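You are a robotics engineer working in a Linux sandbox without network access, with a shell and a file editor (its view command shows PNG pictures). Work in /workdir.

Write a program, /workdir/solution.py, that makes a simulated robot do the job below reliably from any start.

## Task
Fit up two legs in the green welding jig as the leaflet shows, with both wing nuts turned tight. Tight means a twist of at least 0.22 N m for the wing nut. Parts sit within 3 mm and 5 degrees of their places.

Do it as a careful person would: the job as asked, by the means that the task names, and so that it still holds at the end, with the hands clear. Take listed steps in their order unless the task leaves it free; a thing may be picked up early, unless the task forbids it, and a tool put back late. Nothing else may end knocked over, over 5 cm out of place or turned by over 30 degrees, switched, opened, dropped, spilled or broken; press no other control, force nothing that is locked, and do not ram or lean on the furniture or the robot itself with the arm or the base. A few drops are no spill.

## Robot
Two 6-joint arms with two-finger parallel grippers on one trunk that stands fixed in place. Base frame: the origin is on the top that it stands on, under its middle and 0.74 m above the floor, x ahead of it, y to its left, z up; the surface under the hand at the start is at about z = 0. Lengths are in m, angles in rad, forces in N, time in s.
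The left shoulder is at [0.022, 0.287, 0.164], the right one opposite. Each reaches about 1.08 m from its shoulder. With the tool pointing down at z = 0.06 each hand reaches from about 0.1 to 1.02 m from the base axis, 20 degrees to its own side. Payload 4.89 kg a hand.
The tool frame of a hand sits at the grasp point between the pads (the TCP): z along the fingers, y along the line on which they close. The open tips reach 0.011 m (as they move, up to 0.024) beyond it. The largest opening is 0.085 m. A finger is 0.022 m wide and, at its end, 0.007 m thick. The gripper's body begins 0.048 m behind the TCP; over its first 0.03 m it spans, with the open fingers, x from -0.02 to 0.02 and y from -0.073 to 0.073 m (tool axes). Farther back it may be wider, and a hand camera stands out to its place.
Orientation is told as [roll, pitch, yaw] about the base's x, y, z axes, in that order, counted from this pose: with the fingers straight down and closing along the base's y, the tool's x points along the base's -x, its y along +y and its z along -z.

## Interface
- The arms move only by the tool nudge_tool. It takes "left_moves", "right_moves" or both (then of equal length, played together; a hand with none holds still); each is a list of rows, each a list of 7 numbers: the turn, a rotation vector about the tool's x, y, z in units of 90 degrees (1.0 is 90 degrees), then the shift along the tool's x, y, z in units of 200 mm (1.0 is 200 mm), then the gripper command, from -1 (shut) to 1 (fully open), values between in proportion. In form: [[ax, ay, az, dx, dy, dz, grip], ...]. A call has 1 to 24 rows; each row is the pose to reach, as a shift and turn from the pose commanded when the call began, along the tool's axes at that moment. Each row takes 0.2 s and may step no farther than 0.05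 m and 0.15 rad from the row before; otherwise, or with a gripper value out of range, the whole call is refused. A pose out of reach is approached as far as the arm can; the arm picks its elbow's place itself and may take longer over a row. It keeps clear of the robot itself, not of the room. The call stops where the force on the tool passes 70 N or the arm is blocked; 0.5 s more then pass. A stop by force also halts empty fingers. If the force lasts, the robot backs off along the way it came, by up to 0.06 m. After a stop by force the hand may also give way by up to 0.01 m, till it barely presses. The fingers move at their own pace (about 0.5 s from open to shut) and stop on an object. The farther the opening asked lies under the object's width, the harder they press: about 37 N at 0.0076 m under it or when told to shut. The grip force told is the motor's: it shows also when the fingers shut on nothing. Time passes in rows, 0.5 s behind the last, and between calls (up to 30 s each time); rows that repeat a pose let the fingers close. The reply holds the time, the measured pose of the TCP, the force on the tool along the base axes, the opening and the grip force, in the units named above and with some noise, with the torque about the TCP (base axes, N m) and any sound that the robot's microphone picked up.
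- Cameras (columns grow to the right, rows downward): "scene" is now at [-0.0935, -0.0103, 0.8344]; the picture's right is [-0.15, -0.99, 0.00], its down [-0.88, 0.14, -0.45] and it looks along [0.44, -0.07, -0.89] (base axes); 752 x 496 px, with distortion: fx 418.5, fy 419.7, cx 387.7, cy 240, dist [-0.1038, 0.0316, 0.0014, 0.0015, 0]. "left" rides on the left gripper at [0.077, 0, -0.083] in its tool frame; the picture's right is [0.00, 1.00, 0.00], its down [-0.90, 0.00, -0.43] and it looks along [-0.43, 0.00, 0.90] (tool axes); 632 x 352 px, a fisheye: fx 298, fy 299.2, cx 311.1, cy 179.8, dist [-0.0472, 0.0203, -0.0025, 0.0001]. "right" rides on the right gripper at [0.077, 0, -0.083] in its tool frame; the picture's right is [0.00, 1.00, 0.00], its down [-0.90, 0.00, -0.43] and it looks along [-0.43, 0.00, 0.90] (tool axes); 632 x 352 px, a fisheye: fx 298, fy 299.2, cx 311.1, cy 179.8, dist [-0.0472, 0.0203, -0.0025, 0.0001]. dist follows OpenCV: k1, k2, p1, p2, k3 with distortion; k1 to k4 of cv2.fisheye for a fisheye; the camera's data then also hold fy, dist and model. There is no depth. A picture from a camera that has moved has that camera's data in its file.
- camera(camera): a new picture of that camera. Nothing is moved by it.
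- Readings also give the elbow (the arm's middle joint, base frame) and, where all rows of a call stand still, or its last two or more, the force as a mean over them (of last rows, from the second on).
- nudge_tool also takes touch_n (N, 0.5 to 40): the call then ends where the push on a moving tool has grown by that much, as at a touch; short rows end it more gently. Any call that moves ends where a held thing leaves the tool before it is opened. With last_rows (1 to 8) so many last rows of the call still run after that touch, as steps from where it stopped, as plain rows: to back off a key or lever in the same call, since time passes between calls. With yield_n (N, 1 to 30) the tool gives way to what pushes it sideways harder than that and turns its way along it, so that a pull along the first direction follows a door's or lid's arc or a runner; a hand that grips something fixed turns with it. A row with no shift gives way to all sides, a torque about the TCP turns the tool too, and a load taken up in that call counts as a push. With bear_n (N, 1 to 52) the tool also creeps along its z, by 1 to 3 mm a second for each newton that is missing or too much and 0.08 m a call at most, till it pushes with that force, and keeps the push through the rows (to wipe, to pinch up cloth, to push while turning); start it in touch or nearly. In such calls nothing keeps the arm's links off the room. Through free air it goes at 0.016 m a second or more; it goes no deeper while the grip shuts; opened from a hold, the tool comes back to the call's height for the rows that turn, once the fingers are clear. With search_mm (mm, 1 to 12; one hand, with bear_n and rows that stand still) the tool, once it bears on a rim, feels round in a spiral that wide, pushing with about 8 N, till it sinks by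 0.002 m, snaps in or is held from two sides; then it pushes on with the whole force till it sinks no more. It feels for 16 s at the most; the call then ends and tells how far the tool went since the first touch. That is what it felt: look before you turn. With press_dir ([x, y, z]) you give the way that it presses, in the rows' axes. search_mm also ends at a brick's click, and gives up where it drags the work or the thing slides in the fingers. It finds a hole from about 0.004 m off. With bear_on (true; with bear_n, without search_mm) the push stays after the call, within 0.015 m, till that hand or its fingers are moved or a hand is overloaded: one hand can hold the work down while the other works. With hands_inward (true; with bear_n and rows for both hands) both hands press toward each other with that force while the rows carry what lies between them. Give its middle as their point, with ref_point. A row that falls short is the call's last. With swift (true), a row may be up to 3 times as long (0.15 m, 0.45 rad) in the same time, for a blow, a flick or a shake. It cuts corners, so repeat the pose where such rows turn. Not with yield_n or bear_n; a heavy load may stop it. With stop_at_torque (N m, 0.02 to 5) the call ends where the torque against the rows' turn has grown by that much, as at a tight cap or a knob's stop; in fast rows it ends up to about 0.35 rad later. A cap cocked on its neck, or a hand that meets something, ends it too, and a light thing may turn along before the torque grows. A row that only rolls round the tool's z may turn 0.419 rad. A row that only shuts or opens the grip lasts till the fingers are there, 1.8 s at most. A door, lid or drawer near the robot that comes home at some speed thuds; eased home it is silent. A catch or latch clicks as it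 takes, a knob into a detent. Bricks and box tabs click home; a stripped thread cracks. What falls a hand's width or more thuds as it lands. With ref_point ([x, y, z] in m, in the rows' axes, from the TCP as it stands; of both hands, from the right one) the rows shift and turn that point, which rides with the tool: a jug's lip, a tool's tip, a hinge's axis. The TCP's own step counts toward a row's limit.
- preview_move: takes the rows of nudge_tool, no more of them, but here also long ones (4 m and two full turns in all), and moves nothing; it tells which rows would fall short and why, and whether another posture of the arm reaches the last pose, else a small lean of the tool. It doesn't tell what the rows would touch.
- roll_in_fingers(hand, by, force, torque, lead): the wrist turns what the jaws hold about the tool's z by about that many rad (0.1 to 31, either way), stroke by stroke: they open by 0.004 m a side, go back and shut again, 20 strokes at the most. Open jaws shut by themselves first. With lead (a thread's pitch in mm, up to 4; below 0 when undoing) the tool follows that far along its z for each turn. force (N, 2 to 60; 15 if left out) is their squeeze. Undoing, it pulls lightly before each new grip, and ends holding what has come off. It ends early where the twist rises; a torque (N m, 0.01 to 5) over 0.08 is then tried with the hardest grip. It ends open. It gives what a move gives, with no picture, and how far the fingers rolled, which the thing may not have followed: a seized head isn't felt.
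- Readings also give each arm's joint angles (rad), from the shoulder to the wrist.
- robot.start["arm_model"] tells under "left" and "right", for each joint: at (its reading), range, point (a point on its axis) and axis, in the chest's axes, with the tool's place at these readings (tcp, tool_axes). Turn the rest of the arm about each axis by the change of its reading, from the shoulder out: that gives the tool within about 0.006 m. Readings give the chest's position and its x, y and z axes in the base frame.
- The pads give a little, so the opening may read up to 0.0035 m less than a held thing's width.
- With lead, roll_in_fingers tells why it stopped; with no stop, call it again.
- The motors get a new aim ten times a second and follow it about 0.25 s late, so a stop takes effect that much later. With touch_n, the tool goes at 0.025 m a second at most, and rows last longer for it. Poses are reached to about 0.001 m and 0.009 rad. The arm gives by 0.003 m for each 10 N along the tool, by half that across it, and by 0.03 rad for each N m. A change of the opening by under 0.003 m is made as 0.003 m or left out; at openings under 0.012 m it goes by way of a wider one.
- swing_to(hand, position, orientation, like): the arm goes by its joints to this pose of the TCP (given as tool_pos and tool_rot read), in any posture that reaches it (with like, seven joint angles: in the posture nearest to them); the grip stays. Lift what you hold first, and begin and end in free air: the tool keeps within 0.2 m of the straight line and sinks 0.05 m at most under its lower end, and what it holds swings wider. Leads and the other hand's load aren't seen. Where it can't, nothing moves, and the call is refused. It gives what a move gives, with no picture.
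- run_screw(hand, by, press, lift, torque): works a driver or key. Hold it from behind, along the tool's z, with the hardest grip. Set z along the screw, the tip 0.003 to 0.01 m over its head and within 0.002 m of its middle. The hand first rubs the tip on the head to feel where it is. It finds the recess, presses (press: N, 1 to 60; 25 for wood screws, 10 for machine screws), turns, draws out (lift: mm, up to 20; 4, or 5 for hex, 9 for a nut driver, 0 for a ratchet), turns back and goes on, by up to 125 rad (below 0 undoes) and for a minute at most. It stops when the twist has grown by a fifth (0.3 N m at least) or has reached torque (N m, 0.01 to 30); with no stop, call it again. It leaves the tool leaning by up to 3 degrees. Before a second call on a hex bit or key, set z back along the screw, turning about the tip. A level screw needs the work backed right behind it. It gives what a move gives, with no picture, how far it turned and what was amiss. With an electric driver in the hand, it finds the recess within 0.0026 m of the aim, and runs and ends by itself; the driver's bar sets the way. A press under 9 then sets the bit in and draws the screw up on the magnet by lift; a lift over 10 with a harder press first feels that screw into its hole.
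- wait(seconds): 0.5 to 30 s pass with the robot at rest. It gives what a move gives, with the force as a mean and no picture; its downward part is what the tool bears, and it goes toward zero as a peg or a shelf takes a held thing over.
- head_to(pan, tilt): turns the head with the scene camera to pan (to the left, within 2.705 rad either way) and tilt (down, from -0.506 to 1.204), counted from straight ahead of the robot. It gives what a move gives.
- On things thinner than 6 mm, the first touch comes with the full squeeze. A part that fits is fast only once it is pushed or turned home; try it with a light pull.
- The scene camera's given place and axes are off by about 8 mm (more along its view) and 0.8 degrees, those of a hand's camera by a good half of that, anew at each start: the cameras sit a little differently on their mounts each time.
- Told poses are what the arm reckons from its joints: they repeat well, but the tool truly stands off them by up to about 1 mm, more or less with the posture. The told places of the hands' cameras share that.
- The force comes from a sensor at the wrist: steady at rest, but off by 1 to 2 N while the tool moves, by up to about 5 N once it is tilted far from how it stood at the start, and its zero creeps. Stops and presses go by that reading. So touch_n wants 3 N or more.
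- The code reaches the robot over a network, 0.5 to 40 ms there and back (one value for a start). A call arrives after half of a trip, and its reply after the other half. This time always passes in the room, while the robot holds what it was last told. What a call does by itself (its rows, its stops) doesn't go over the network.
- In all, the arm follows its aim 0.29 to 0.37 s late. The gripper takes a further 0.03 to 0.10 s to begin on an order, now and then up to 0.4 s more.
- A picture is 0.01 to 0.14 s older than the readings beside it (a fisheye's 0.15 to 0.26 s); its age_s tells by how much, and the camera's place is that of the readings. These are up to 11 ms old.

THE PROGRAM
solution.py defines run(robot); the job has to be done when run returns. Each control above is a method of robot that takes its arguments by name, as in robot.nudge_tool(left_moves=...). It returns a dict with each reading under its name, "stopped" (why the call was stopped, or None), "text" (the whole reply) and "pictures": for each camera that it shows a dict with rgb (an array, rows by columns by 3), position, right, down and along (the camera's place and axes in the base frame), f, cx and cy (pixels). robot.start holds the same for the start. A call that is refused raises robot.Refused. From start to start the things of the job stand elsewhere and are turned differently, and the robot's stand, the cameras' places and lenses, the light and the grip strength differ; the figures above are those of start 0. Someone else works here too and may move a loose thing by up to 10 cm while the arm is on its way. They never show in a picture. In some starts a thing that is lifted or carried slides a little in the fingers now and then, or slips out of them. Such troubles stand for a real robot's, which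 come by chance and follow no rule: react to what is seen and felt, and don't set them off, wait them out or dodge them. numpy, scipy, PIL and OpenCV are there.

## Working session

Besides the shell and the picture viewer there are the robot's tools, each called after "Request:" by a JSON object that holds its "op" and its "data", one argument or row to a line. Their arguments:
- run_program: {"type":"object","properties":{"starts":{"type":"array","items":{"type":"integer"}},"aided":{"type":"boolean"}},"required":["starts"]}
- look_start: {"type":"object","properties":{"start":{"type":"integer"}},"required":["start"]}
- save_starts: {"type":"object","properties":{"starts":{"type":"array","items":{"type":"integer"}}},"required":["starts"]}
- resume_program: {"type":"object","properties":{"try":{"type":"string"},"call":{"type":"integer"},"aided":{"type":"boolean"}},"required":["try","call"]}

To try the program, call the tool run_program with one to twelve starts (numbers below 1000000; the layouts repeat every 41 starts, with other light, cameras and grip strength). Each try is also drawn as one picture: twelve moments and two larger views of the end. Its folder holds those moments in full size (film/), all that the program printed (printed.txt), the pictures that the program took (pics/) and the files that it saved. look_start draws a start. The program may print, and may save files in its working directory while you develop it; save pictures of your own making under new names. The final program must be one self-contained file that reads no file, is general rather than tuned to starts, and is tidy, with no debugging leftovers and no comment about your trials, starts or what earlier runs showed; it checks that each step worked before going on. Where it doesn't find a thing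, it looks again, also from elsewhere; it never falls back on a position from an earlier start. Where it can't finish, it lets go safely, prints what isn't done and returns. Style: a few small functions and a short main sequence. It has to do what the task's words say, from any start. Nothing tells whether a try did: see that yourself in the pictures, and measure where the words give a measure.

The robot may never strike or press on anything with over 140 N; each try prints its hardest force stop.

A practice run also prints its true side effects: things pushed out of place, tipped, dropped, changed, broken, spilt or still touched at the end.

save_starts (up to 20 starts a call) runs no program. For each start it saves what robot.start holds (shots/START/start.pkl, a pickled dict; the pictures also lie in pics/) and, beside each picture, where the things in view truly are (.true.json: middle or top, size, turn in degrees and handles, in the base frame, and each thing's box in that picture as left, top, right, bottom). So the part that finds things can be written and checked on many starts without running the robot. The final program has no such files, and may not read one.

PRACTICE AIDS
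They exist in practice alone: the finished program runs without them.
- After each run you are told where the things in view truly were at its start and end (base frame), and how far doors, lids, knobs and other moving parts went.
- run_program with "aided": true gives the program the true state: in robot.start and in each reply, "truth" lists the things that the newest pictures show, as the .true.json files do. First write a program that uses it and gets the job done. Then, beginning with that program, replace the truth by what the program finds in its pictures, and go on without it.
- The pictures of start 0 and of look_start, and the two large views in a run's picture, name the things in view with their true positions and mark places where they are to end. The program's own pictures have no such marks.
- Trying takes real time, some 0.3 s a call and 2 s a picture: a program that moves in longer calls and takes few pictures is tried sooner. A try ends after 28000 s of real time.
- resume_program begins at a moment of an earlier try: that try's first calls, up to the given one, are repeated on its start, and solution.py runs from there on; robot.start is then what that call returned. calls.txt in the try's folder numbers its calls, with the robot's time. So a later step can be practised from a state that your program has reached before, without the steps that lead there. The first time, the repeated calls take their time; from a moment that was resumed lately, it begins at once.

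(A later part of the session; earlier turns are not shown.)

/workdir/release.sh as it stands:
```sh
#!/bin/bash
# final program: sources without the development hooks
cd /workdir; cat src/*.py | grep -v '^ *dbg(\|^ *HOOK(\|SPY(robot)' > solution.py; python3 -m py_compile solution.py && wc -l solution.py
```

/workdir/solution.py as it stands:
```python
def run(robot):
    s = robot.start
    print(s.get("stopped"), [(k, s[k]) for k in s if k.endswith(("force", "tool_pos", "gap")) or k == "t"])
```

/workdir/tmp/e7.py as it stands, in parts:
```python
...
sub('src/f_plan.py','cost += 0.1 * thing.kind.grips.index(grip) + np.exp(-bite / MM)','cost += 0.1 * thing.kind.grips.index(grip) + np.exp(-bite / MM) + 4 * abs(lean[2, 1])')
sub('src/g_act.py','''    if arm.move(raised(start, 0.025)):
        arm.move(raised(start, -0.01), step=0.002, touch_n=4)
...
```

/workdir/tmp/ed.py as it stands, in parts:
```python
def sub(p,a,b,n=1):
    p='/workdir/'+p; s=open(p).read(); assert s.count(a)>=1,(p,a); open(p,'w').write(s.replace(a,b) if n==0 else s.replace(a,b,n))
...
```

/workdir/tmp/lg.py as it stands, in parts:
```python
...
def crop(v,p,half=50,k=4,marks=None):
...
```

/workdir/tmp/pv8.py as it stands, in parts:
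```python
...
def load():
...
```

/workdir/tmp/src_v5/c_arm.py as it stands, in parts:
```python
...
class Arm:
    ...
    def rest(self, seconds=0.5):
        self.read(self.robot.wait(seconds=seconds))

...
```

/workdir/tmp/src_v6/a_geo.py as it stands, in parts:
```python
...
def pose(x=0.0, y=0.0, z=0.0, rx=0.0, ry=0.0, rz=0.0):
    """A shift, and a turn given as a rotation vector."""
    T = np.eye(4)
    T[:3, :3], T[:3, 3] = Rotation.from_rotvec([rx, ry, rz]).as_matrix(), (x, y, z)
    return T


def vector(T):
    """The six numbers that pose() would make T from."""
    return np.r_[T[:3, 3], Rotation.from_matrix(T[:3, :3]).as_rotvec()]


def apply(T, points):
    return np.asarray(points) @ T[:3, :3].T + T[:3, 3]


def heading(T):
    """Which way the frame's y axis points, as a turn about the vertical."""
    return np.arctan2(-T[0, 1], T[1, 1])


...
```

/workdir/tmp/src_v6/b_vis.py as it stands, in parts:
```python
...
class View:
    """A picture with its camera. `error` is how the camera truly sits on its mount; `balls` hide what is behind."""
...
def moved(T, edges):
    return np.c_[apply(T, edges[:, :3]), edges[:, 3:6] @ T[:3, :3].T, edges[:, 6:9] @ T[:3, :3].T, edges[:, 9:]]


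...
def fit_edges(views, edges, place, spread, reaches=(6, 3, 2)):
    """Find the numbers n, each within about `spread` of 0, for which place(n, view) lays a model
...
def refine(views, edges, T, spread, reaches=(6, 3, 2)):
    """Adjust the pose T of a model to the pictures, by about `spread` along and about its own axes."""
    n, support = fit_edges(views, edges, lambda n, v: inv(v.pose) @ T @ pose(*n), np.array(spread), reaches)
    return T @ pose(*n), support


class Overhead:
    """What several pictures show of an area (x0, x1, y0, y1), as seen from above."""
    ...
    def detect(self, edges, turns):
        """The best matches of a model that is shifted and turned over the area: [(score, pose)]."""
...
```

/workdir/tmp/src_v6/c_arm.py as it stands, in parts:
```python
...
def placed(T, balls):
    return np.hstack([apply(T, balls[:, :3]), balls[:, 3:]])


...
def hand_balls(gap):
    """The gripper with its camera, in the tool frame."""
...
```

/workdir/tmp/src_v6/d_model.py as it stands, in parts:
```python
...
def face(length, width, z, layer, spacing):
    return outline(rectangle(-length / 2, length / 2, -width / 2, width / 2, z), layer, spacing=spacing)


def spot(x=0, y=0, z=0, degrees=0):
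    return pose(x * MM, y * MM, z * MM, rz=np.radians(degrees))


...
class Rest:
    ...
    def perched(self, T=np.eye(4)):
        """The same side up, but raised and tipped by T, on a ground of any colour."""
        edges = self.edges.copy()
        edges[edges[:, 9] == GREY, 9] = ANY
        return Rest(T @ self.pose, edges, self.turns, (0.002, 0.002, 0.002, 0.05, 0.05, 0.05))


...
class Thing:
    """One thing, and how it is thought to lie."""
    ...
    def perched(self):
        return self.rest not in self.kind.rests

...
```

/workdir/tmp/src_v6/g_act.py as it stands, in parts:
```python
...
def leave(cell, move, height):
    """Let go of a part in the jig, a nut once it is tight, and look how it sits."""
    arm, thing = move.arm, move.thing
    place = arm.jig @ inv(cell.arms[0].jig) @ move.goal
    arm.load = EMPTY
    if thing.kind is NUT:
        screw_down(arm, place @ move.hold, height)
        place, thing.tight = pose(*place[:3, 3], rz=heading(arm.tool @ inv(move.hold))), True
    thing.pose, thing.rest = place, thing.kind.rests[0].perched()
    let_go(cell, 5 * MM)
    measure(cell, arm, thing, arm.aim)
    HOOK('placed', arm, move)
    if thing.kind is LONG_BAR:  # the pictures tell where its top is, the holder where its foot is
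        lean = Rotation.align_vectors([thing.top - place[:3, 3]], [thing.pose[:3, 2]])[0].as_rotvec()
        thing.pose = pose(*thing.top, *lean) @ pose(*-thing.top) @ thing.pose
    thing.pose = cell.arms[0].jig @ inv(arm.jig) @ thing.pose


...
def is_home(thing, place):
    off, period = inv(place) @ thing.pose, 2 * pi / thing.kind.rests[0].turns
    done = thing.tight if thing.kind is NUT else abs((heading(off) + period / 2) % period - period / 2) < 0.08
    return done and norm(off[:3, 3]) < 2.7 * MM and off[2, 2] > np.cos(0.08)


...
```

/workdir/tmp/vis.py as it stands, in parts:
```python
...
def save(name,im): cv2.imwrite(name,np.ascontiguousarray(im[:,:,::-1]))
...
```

Request:
{"op": "resume_program", "data": {
  "try": "044_start2050",
  "call": 521,
  "aided": false
}}

```text
start 2050: the program ran to its end; ended at 1102 s after 0 calls; force stops 0; side effects: none; picture: runs/050_start2050/film.png
truly, at the start (base frame, m): fixing plate middle [0.36, 0.259, 0.02], turned -79.0 degrees; short bar middle [0.2, 0.333, 0.008], turned -90.0 degrees; short bar middle [0.177, 0.247, 0.008], turned -101.0 degrees; long bar middle [0.406, -0.319, 0.065], turned -93.0 degrees; clamp bridge middle [0.327, -0.48, 0.01], turned -82.0 degrees; fixing plate middle [0.376, 0.17, 0.02], turned -79.0 degrees; short bar middle [0.165, 0.107, 0.008], turned -90.0 degrees; short bar middle [0.192, 0.17, 0.008], turned -99.0 degrees; long bar middle [0.403, -0.379, 0.065], turned -93.0 degrees; clamp bridge middle [0.249, -0.355, 0.01], turned -88.0 degrees; wing nut middle [0.389, -0.219, 0.008], turned 11.0 degrees; wing nut middle [0.482, -0.387, 0.009], turned 44.0 degrees; leaflet middle [0.59, 0.072, 0.133], turned -103.0 degrees; post block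 middle [0.404, -0.349, 0.014], turned -93.0 degrees; plate stand middle [0.368, 0.215, 0.012], turned -79.0 degrees
truly, at the end (base frame, m): fixing plate middle [0.342, 0.027, 0.026], turned -90.0 degrees; short bar middle [0.38, -0.139, 0.032], turned 0.0 degrees; short bar middle [0.331, -0.09, 0.032], turned -90.0 degrees; long bar middle [0.406, -0.319, 0.065], turned -93.0 degrees; clamp bridge middle [0.343, 0.027, 0.037], turned -138.0 degrees; fixing plate middle [0.343, -0.128, 0.026], turned -91.0 degrees; short bar middle [0.206, 0.142, 0.008], turned 59.0 degrees; short bar middle [0.38, 0.04, 0.032], turned 180.0 degrees; long bar middle [0.403, -0.379, 0.065], turned -93.0 degrees; clamp bridge middle [0.343, -0.128, 0.038], turned -45.0 degrees; wing nut middle [0.389, -0.219, 0.008], turned 11.0 degrees; wing nut middle [0.343, 0.027, 0.059], turned -107.0 degrees; plate stand middle [0.368, 0.215, 0.012], turned -79.0 degrees
None [('t', 1102.0), ('left_tool_pos', [0.418, 0.4695, 0.3742]), ('left_force', [1.4, -1.9, 1.1]), ('left_finger_gap', 0.0213), ('left_grasp_force', 0.0), ('right_tool_pos', [0.1089, 0.0473, 0.0737]), ('right_force', [0.5, 0.1, 0.4]), ('right_finger_gap', 0.052), ('right_grasp_force', 0.0)]
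```

```bash
cd /workdir; ./release.sh; cmp solution.py tmp/release_v6.py; cat > tmp/sheet.py <<'E'
import sys,glob
from PIL import Image,ImageDraw
d=sys.argv[1]; ns=sys.argv[2:]
W=Image.new('RGB',(474*3,264*((len(ns)+2)//3)))
for k,n in enumerate(ns):
    f=glob.glob(f'/workdir/runs/{d}/pics/{n}_*.png')[0]; i=Image.open(f).convert('RGB').resize((474,264),Image.LANCZOS)
    ImageDraw.Draw(i).text((4,4),n,fill=(255,255,0)); W.paste(i,(474*(k%3),264*(k//3)))
W.save('/workdir/tmp/v.png')
E
python3 tmp/sheet.py 044_start2050 677 704 707 714 728 731 737 747 767 780 783 789
```

```text
1237 solution.py
```

View /workdir/tmp/v.png

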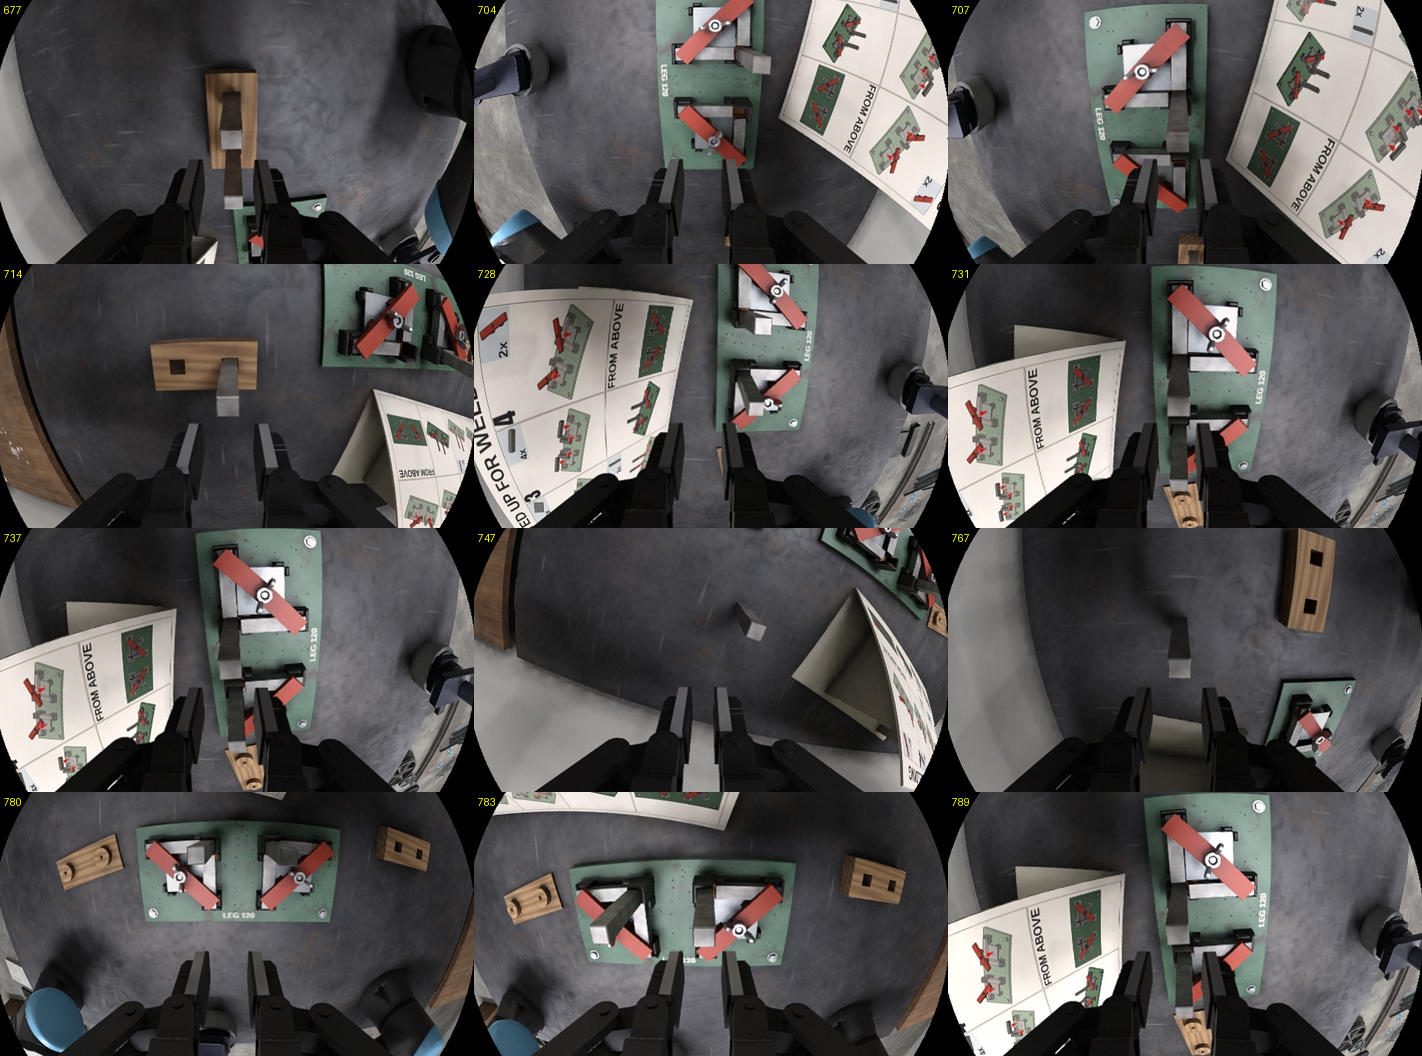

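```bash
cd /workdir; cat runs/044_start2050/pics/728_right.json; echo; cat tmp/lg.py; cat dev/hook.py
```

```text
{"position": [0.4314, -0.1138, 0.3368], "right": [-1.0, -0.0019, -0.0025], "down": [-0.0027, 0.9026, 0.4304], "along": [0.0014, 0.4304, -0.9026], "f": 298.0, "cx": 311.1, "cy": 179.8, "fy": 299.2, "dist": [-0.0472, 0.0203, -0.0025, 0.0001], "model": "fisheye", "age_s": 0.212}
import sys,pickle,glob,numpy as np,cv2
src=''.join(open(f).read() for f in sorted(glob.glob('/workdir/src/*.py')))
def dbg(*a): pass
def HOOK(*a): pass
exec(compile(src,'sol','exec'))
from vis import tile,save
np.set_printoptions(precision=4,suppress=True,linewidth=170)
class Log:
    def __init__(s,run):
        s.shots,s.arms,s.searches=pickle.load(open(f'/workdir/runs/{run}/log.pkl','rb'))
    def view(s,i):
        sh=s.shots[i]; f=hand_balls(sh['gap'])
        return View(sh['pic'],s.arms[sh['arm']][0],placed(sh['tool'],f[f[:,2]>-0.075]))
    def at(s,n): return max(i for i,sh in enumerate(s.shots) if sh['n']<=n)
def crop(v,p,half=50,k=4,marks=None):
    c=v.pixels(apply(inv(v.pose),p)); x,y=np.round(c).astype(int)
    im=cv2.copyMakeBorder(v.lens['rgb'],400,400,400,400,cv2.BORDER_CONSTANT)[y+400-half:y+400+half,x+400-half:x+400+half]
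    im=cv2.resize(im,None,fx=k,fy=k,interpolation=cv2.INTER_CUBIC)
    if marks is not None:
        for q in v.pixels(apply(inv(v.pose),marks)):
            u=((q-(x-half,y-half)+.5)*k-.5); cv2.circle(im,(int(u[0]),int(u[1])),1,(255,255,0),-1)
    return im
SHOTS=[]; STATES=[]; SEARCHES=[]; DROP=0; CELL=None
MID={'fixing plate':1.5,'short bar':8,'clamp bridge':10,'wing nut':12,'long bar':60}
def SPY(robot):
    global ROBOT
    ROBOT=Spy(robot)
    old=Arm.look
    def look(a):
        v=old(a); v.index=len(SHOTS); SHOTS.append(dict(tag='look',n=ROBOT.n,arm=a.name,tool=a.tool,gap=a.gap,pic=v.lens,truth=ROBOT.truth)); return v
    Arm.look=look
    return ROBOT
def HOOK(tag,arm,move,views=None):
    if tag=='search':
        SEARCHES.append(dict(kind=move.kind.name,top=move.top,views=[v.index for v in views],known=[(t.kind.name,t.top) for t in CELL.things+CELL.fitted if t.rest and not t.lost]))
        if ROBOT.truth: dbg('SEARCH',move.top,[(t['centre'],t['yaw'],t['tilt'],t['foot_top_z']) for t in ROBOT.things(move.kind.name)])
        dbg('SEARCHNO',len(SEARCHES)-1)
    if tag=='placed':
        SHOTS[-1].update(tag=tag,kind=move.thing.kind.name,goal=arm.jig@inv(CELL.arms[0].jig)@move.goal)
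        if ROBOT.truth and ROBOT.things(move.thing.kind.name):
            c=apply(SHOTS[-1]['goal'],[0,0,MID[move.thing.kind.name]*MM])
            t=min(ROBOT.things(move.thing.kind.name),key=lambda t:norm(t['centre']-c))
            dbg('TRUTH',tag,((t['centre']-c)*1000).round(1),t['yaw'],t['tilt'],t['foot_top_z'])
    if tag=='hover' and DROP and not move.result and CELL.doubt==0 and len(CELL.fitted)>=FIRST and RNG.random()<DROP:
        d=RNG.uniform(-1,1,3)*(0.07,0.09,0.6)*RNG.choice((0.3,1))
        arm.move(raised(arm.aim,0.03)); arm.move(pose(d[0],d[1])@arm.aim@pose(rz=d[2]),touch_n=5)
        ld=arm.load; arm.grip(arm.gap+0.008); arm.grip(0); dbg('DROPPED',d); raise Trouble('dropped for practice')
_free=free_hand
def free_hand(cell):
    _free(cell); STATES.append((ROBOT.n,[(t.kind.name,t.rest in t.kind.rests and t.kind.rests.index(t.rest),t.pose,t.lost,t in cell.fitted) for t in cell.things+cell.fitted]))
    if cell.doubt>0.43: raise SystemError
_run=run
_Cell=Cell
def Cell(r):
    global CELL,RNG,FIRST
    RNG=np.random.default_rng(int(abs(r.start['left_tool_pos'][0])*1e4))
    FIRST=RNG.choice((0,2,6,8,10))
    CELL=_Cell(r); return CELL
def run(robot):
    try: _run(robot)
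    except SystemError: print("gave up")
    finally:
        pickle.dump((SHOTS,{a.name:(a.lens_error,a.jig) for a in CELL.arms},SEARCHES),open('log.pkl','wb'))
        pickle.dump(STATES,open('states.pkl','wb'))
        print('fitted',len(CELL.fitted),'t',ROBOT.last['t'],'calls',ROBOT.n,'MB',resource.getrusage(0).ru_maxrss//1024,'cpu',round(time.process_time()))
```

```bash
cd /workdir/tmp; cat > pics.py <<'E'
from lg import *
import json
from PIL import Image
class Pics:
    """Views from a release run's pics folder."""
    def __init__(s,run):
        s.d=f'/workdir/runs/{run}/pics/'; s.f={int(f.split('/')[-1][:-5].split('_')[0]):f for f in sorted(glob.glob(s.d+'*.json')) if not f.split('/')[-1].startswith('000') and 'true' not in f}
        s.err={}; s.jig={}; ns=sorted(s.f)
        for side in('left','right'):
            mine=[n for n in ns if side in s.f[n]]; k=1
            while k<9 and mine[k]-mine[k-1]<8: k+=1
            views=[s.view(n,0,np.eye(4)) for n in mine[:k]]
            edges,turns=JIG.rests[0].edges,np.arange(-0.7,0.71,0.05)
            jig=max([m for v in views[:-3] for m in Overhead([v],MIDDLE,4*MM).detect(edges[::2],turns)],key=lambda m:m[0])[1]
            n,sup=fit_edges(views,edges,lambda n,v:inv(v.told@pose(*n[:6]))@jig@pose(n[6],n[7],rz=n[8]),np.array([0.006]*3+[0.015]*3+[0.01,0.01,0.03]),(16,8,4,2,2))
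            s.err[side],s.jig[side]=pose(*n[:6]),jig@pose(n[6],n[7],rz=n[8])
    def side(s,n): return 'left' if 'left' in s.f[n].split('/')[-1] else 'right'
    def view(s,n,gap=0.021,err=None):
        p=json.load(open(s.f[n])); p['rgb']=np.array(Image.open(s.f[n][:-5]+'.png').convert('RGB'))
        v=View(p); mount=pose(0.077,0,-0.083); mount[:3,:3]=Rotation.from_matrix(np.transpose([[0,1,0],[-.9026,0,-.4304],[-.4304,0,.9026]])).as_matrix()
        f=hand_balls(gap); return View(p,s.err[s.side(n)] if err is None else err,placed(v.told@inv(mount),f[f[:,2]>-0.075]))
def check(views,kind,place):
    thing=Thing(kind,kind.rests[0].perched(),place)
    (x,y,_),rest,was=thing.top,thing.rest,thing.pose
    found=Overhead(views,(x-0.015,x+0.015,y-0.015,y+0.015),MM).detect(moved(pose(-x,-y)@was,rest.edges),np.arange(-0.8,0.81,0.05))
    score,T=found[0] if found else (0,pose(x,y))
    thing.pose,support=refine(views,rest.edges,T@pose(-x,-y)@was,rest.play,(4,2)); raw=thing.pose
    if kind is LONG_BAR:
        lean=Rotation.align_vectors([thing.top-place[:3,3]],[thing.pose[:3,2]])[0].as_rotvec()
        thing.pose=pose(*thing.top,*lean)@pose(*-thing.top)@thing.pose
    v=vector(inv(place)@thing.pose)
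    return thing,raw,f'score {score:.2f} {support:.2f} off {(v[:3]*1e3).round(1)} {np.degrees(v[3:]).round(1)} top {((thing.top-apply(place,(0,0,.12)))*1e3).round(1)} home {is_home(thing,place)}'
if __name__=='__main__':
    P=Pics('044_start2050'); ims=[]
    for ns,s in(((704,707),1),((728,731),-1),((780,783),-1),((821,824),-1)):
        views=[P.view(n) for n in ns]; place=P.jig['right']@spot(42.5,40*s,24)
        t,raw,msg=check(views,LONG_BAR,place); print(ns,msg)
        ims+=[crop(v,t.top,30,5,apply(raw,t.rest.edges[:,:3])) for v in views]
    cv2.imwrite('v.png',np.vstack([np.hstack(ims[0::2]),np.hstack(ims[1::2])])[...,::-1])
E
python3 pics.py
```

```text
(704, 707) score 0.84 0.78 off [-0.   0.   0.5] [-0.2 -0.   1.9] top [-0.1  0.3  0.5] home True
(728, 731) score 0.84 0.80 off [0.  0.  0.2] [-0.2  0.2 -4.7] top [0.4 0.3 0.2] home False
(780, 783) score 0.61 0.68 off [ 0.   0.  -0.6] [ 0.1 -0.4 -4.7] top [-0.8 -0.1 -0.6] home False
(821, 824) score 0.65 0.71 off [ 0.   0.  -0.7] [ 0.1 -0.4 -3.9] top [-0.8 -0.2 -0.7] home True
```

View /workdir/tmp/v.png

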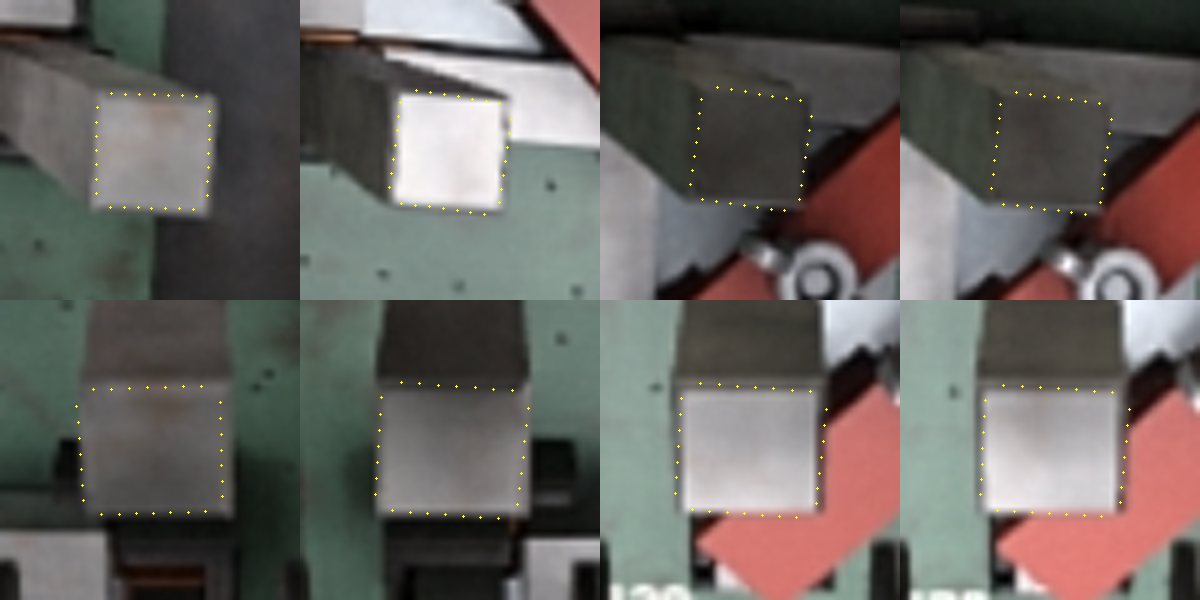

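```bash
cd /workdir/tmp; cat > lb.py <<'E'
from pics import *
import os
cases=[]
P=Pics('044_start2050')
for ns,s in(((704,707),1),((728,731),-1),((780,783),-1),((821,824),-1)): cases.append(('2050',[P.view(n) for n in ns],P.jig['right']@spot(42.5,40*s,24)))
for d in sorted(glob.glob('/workdir/runs/0[34]*/log.pkl'))[-70:]:
    run=d.split('/')[-2]
    try: L=Log(run)
    except Exception as e: continue
    for i,sh in enumerate(L.shots):
        if sh.get('kind')=='long bar' and sh['tag']=='placed': cases.append((run,[L.view(i-1),L.view(i)],sh['goal']))
    del L
print(len(cases))
for size,sp in((15,2),(15.5,2),(15.8,2),(16,2),(16.3,2)):
    LONG_BAR.rests[0].edges=face(size,size,120,ANY,sp); R=[]
    for run,views,place in cases:
        t,raw,msg=check(views,LONG_BAR,place); v=vector(inv(place)@t.pose); w=msg.split()
        R.append([float(w[1]),float(w[2]),v[2]*1e3,np.degrees(v[5]),is_home(t,place)])
    R=np.array(R); print(size,'score',R[:,0].mean().round(2),'sup',R[:,1].mean().round(2),'minsum',(R[:,0]+R[:,1]).min().round(2),'z',R[:,2].mean().round(2),R[:,2].std().round(2),abs(R[:,2]).max().round(1),'yaw rms',(R[:,3]**2).mean()**.5//.01/100,np.sort(abs(R[:,3]))[-5:].round(1),'rejected',[cases[i][0] for i in np.where(R[:,4]==0)[0]])
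E
timeout 550 python3 lb.py
```

```text
59
15 score 0.86 sup 0.84 minsum 1.29 z 0.07 0.56 1.5 yaw rms 2.19 [3.9 4.6 4.7 4.7 4.9] rejected ['2050', '2050', '033_start34', '045_start2050']
15.5 score 0.87 sup 0.86 minsum 1.12 z -0.29 0.5 1.3 yaw rms 1.5 [2.4 2.5 2.8 4.5 5.6] rejected ['2050']
15.8 score 0.87 sup 0.84 minsum 1.09 z -0.34 0.64 1.7 yaw rms 1.43 [2.3 2.4 4.  4.8 5.3] rejected ['2050', '040_start119']
16 score 0.86 sup 0.81 minsum 1.02 z -0.5 0.7 2.2 yaw rms 1.15 [2.2 2.4 2.5 2.8 4.2] rejected []
16.3 score 0.86 sup 0.76 minsum 1.1 z -0.92 0.83 2.9 yaw rms 0.8 [0.8 1.8 1.8 1.9 4.7] rejected ['2050', '035_start23']
```

```bash
cd /workdir/tmp; grep -n -A4 "if thing.kind is LONG_BAR" ../src/g_act.py; python3 - <<'E'
from ed import sub
sub('src/g_act.py',"""    if thing.kind is LONG_BAR:  # the pictures tell where its top is, the holder where its foot is
        lean = Rotation.align_vectors([thing.top - place[:3, 3]], [thing.pose[:3, 2]])[0].as_rotvec()
        thing.pose = pose(*thing.top, *lean) @ pose(*-thing.top) @ thing.pose
""","""    if thing.kind is LONG_BAR:  # the pictures tell where its top is, the square holder its foot and its turn
        lean = Rotation.align_vectors([thing.top - place[:3, 3]], [place[:3, 2]])[0].as_rotvec()
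        thing.pose = pose(*thing.top, *lean) @ pose(*-replace(thing, pose=place).top) @ place
""")
sub('tmp/pics.py',"""[thing.pose[:3,2]])[0].as_rotvec()
        thing.pose=pose(*thing.top,*lean)@pose(*-thing.top)@thing.pose""","""[place[:3,2]])[0].as_rotvec()
        thing.pose=pose(*thing.top,*lean)@pose(*-replace(thing,pose=place).top)@place""")
E
python3 pics.py; cat > oth.py <<'E'
# how close the other parts' sightings in the jig come to the limits of is_home
from pics import *
K={k.name:k for k in(PLATE,SHORT_BAR,BRIDGE,NUT,LONG_BAR)}; R={k:[] for k in K}
for d in sorted(glob.glob('/workdir/runs/0[34]*/log.pkl'))[-70:]:
    run=d.split('/')[-2]
    try: L=Log(run)
    except Exception as e: continue
    for i,sh in enumerate(L.shots):
        if sh['tag']=='placed':
            kind=K[sh['kind']]; place=sh['goal']
            if kind is NUT: place=pose(*place[:3,3],rz=heading(sh['tool'])+pi/2)
            t,raw,msg=check([L.view(i-1),L.view(i)],kind,place); v=vector(inv(place)@t.pose); w=msg.split()
            R[kind.name].append([float(w[1])+float(w[2]),norm(v[:3])*1e3,np.degrees(norm(v[3:5])),abs(np.degrees(v[5]))])
for k,r in R.items():
    r=np.array(r); print(k,len(r),'sum',np.sort(r[:,0])[:4].round(2),'off',np.sort(r[:,1])[-5:].round(1),'tilt',np.sort(r[:,2])[-5:].round(1),'yaw',np.sort(r[:,3])[-5:].round(1))
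E
timeout 550 python3 oth.py
```

```text
205:    if thing.kind is LONG_BAR:  # the pictures tell where its top is, the holder where its foot is
206-        lean = Rotation.align_vectors([thing.top - place[:3, 3]], [thing.pose[:3, 2]])[0].as_rotvec()
207-        thing.pose = pose(*thing.top, *lean) @ pose(*-thing.top) @ thing.pose
208-    thing.pose = cell.arms[0].jig @ inv(arm.jig) @ thing.pose
209-
(704, 707) score 0.84 0.78 off [-0.   0.   0.5] [-0.2 -0.   0. ] top [-0.1  0.3  0.5] home True
(728, 731) score 0.84 0.80 off [0.  0.  0.2] [-0.1  0.2  0. ] top [0.4 0.3 0.2] home True
(780, 783) score 0.61 0.68 off [ 0.   0.  -0.6] [ 0.1 -0.4  0. ] top [-0.8 -0.1 -0.6] home True
(821, 824) score 0.65 0.71 off [ 0.   0.  -0.7] [ 0.1 -0.4  0. ] top [-0.8 -0.2 -0.7] home True
fixing plate 62 sum [1.9  1.93 1.94 1.94] off [1.  1.1 1.1 1.2 1.3] tilt [1.2 1.2 1.3 1.6 1.9] yaw [0.4 0.7 0.8 0.9 0.9]
short bar 122 sum [1.47 1.47 1.52 1.53] off [1.8 1.9 1.9 2.1 2.9] tilt [2.3 2.3 2.4 2.6 2.6] yaw [0.6 0.7 0.7 0.9 1.1]
clamp bridge 60 sum [1.72 1.75 1.79 1.8 ] off [1.4 1.5 1.5 1.6 1.7] tilt [1.6 1.7 1.7 1.7 1.7] yaw [0.3 0.4 0.7 1.6 2.2]
wing nut 56 sum [1.14 1.26 1.31 1.32] off [1.6 1.6 1.7 1.9 1.9] tilt [1.4 1.4 1.4 1.5 1.6] yaw [31.7 31.7 31.8 31.9 31.9]
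long bar 55 sum [1.36 1.38 1.44 1.47] off [1.  1.1 1.2 1.4 1.5] tilt [0.5 0.5 0.5 0.5 0.5] yaw [0. 0. 0. 0. 0.]
```

```bash
cd /workdir/tmp; cat > sb.py <<'E'
from pics import *
ims=[];R=[]
for d in sorted(glob.glob('/workdir/runs/0[34]*/log.pkl'))[-70:]:
    run=d.split('/')[-2]
    try: L=Log(run)
    except Exception as e: continue
    for i,sh in enumerate(L.shots):
        if sh['tag']=='placed' and sh['kind']=='short bar':
            place=sh['goal']; views=[L.view(i-1),L.view(i)]
            t,raw,msg=check(views,SHORT_BAR,place); v=vector(inv(place)@t.pose); R.append(np.r_[v[:3]*1e3,np.degrees(v[3:]),(inv(place)@np.r_[t.top,1])[:3]*1e3-(0,0,16)])
            if norm(v[:3])>1.95e-3:
                c=apply(place,(0,0,.008)); tr=min([x for x in sh['truth'] if x['name']=='short bar'],key=lambda x:norm(x['centre']-c)) if sh['truth'] else None
                print(run,sh['n'],msg[:70],tr and ((tr['centre']-c)*1e3).round(1),tr and tr['tilt'])
                ims+=[crop(w,t.top,75,3,apply(raw,t.rest.edges[:,:3])) for w in views]
R=np.array(R); print(R.mean(0).round(2),R.std(0).round(2),abs(R).max(0).round(1),sep='\n')
cv2.imwrite('v.png',np.hstack(ims[:4])[...,::-1][::1,::1])
E
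timeout 550 python3 sb.py
```

```text
040_start53 248 score 0.84 0.82 off [1.8 0.6 0.9] [-0.4  0.1 -0.3] top [   0.7   -1.8  [-0.4 -0.7  0. ] 90
042_start94 405 score 0.94 0.92 off [-0.8 -0.3  2.8] [0.9 2.4 0.1] top [  -0.5    0.1  [-2.8  1.   3. ] 85
[ 0.11 -0.12 -0.15 -0.32  0.38 -0.15  0.22 -0.03 -0.15]
[0.6  0.49 0.63 0.88 1.09 0.25 0.7  0.44 0.63]
[1.8 1.1 2.8 1.7 2.4 1.1 1.8 1.  2.8]
```

```bash
cd /workdir; cat > solution.py <<'E'
def run(robot):
    s = robot.start
    print(s.get("stopped"), [(k, s[k]) for k in s if k.endswith(("force", "tool_pos", "gap")) or k == "t"])
E
python3 tmp/sheet.py 044_start2050 442 445 461 552 566 569 585 588 668
```

```text
(no output)
```

View /workdir/tmp/v.png

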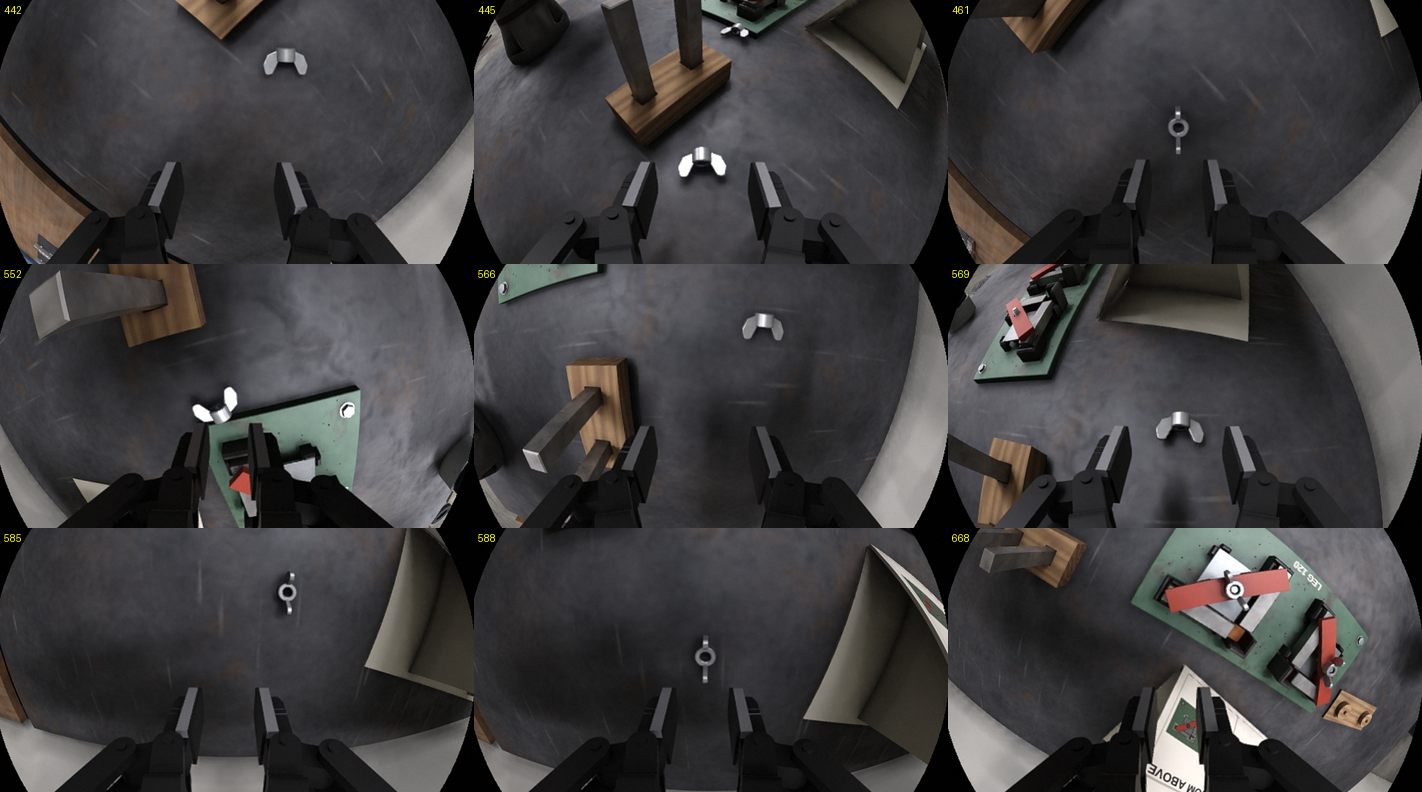

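Request:
{"op": "resume_program", "data": {
  "try": "044_start2050",
  "call": 545,
  "aided": true
}}

```text
start 2050: the program ran to its end; ended at 1137 s after 0 calls; force stops 0; side effects: none; picture: runs/051_start2050/film.png
truly, at the start (base frame, m): fixing plate middle [0.36, 0.259, 0.02], turned -79.0 degrees; short bar middle [0.2, 0.333, 0.008], turned -90.0 degrees; short bar middle [0.177, 0.247, 0.008], turned -101.0 degrees; long bar middle [0.406, -0.319, 0.065], turned -93.0 degrees; clamp bridge middle [0.327, -0.48, 0.01], turned -82.0 degrees; fixing plate middle [0.376, 0.17, 0.02], turned -79.0 degrees; short bar middle [0.165, 0.107, 0.008], turned -90.0 degrees; short bar middle [0.192, 0.17, 0.008], turned -99.0 degrees; long bar middle [0.403, -0.379, 0.065], turned -93.0 degrees; clamp bridge middle [0.249, -0.355, 0.01], turned -88.0 degrees; wing nut middle [0.389, -0.219, 0.008], turned 11.0 degrees; wing nut middle [0.482, -0.387, 0.009], turned 44.0 degrees; leaflet middle [0.59, 0.072, 0.133], turned -103.0 degrees; post block middle [0.404, -0.349, 0.014], turned -93.0 degrees; plate stand middle [0.368, 0.215, 0.012], turned -79.0 degrees
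truly, at the end (base frame, m): fixing plate middle [0.343, 0.027, 0.026], turned -90.0 degrees; short bar middle [0.38, -0.139, 0.032], turned 0.0 degrees; short bar middle [0.331, -0.09, 0.032], turned -90.0 degrees; long bar middle [0.406, -0.319, 0.065], turned -93.0 degrees; clamp bridge middle [0.342, 0.026, 0.037], turned -134.0 degrees; fixing plate middle [0.343, -0.128, 0.026], turned -91.0 degrees; short bar middle [0.206, 0.142, 0.008], turned 59.0 degrees; short bar middle [0.38, 0.039, 0.032], turned -180.0 degrees; long bar middle [0.403, -0.379, 0.065], turned -93.0 degrees; clamp bridge middle [0.343, -0.128, 0.038], turned -45.0 degrees; wing nut middle [0.389, -0.219, 0.008], turned 11.0 degrees; wing nut middle [0.343, 0.027, 0.06], turned -72.0 degrees; plate stand middle [0.368, 0.215, 0.012], turned -79.0 degrees
None [('t', 1136.8), ('left_tool_pos', [0.4181, 0.4694, 0.3741]), ('left_force', [1.6, -1.5, 1.6]), ('left_mean force', [1.62, -1.53, 1.63]), ('left_finger_gap', 0.0213), ('left_grasp_force', 0.1), ('right_tool_pos', [-0.0057, 0.0469, 0.1057]), ('right_force', [1.2, 0.7, -0.5]), ('right_mean force', [1.1, 0.54, -0.28]), ('right_finger_gap', 0.0), ('right_grasp_force', 29.7)]
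```

```bash
cd /workdir; ./release.sh; python3 tmp/lint.py; diff solution.py tmp/release_v6.py; cp solution.py tmp/release_v7.py; ls runs | sed 's/.*start//' | sort -nu | awk '$1>120' | tr '\n' ' '
```

```text
1237 solution.py
big plan_push 24
no docstring: ['run', '__init__', '__init__', 'read', '__init__']
1145,1147c1145,1147
<     if thing.kind is LONG_BAR:  # the pictures tell where its top is, the square holder its foot and its turn
<         lean = Rotation.align_vectors([thing.top - place[:3, 3]], [place[:3, 2]])[0].as_rotvec()
<         thing.pose = pose(*thing.top, *lean) @ pose(*-replace(thing, pose=place).top) @ place
---
>     if thing.kind is LONG_BAR:  # the pictures tell where its top is, the holder where its foot is
>         lean = Rotation.align_vectors([thing.top - place[:3, 3]], [thing.pose[:3, 2]])[0].as_rotvec()
>         thing.pose = pose(*thing.top, *lean) @ pose(*-thing.top) @ thing.pose
1001 1008 1015 1022 1029 1036 2050 2054 2059 2062 2068 2075 
```

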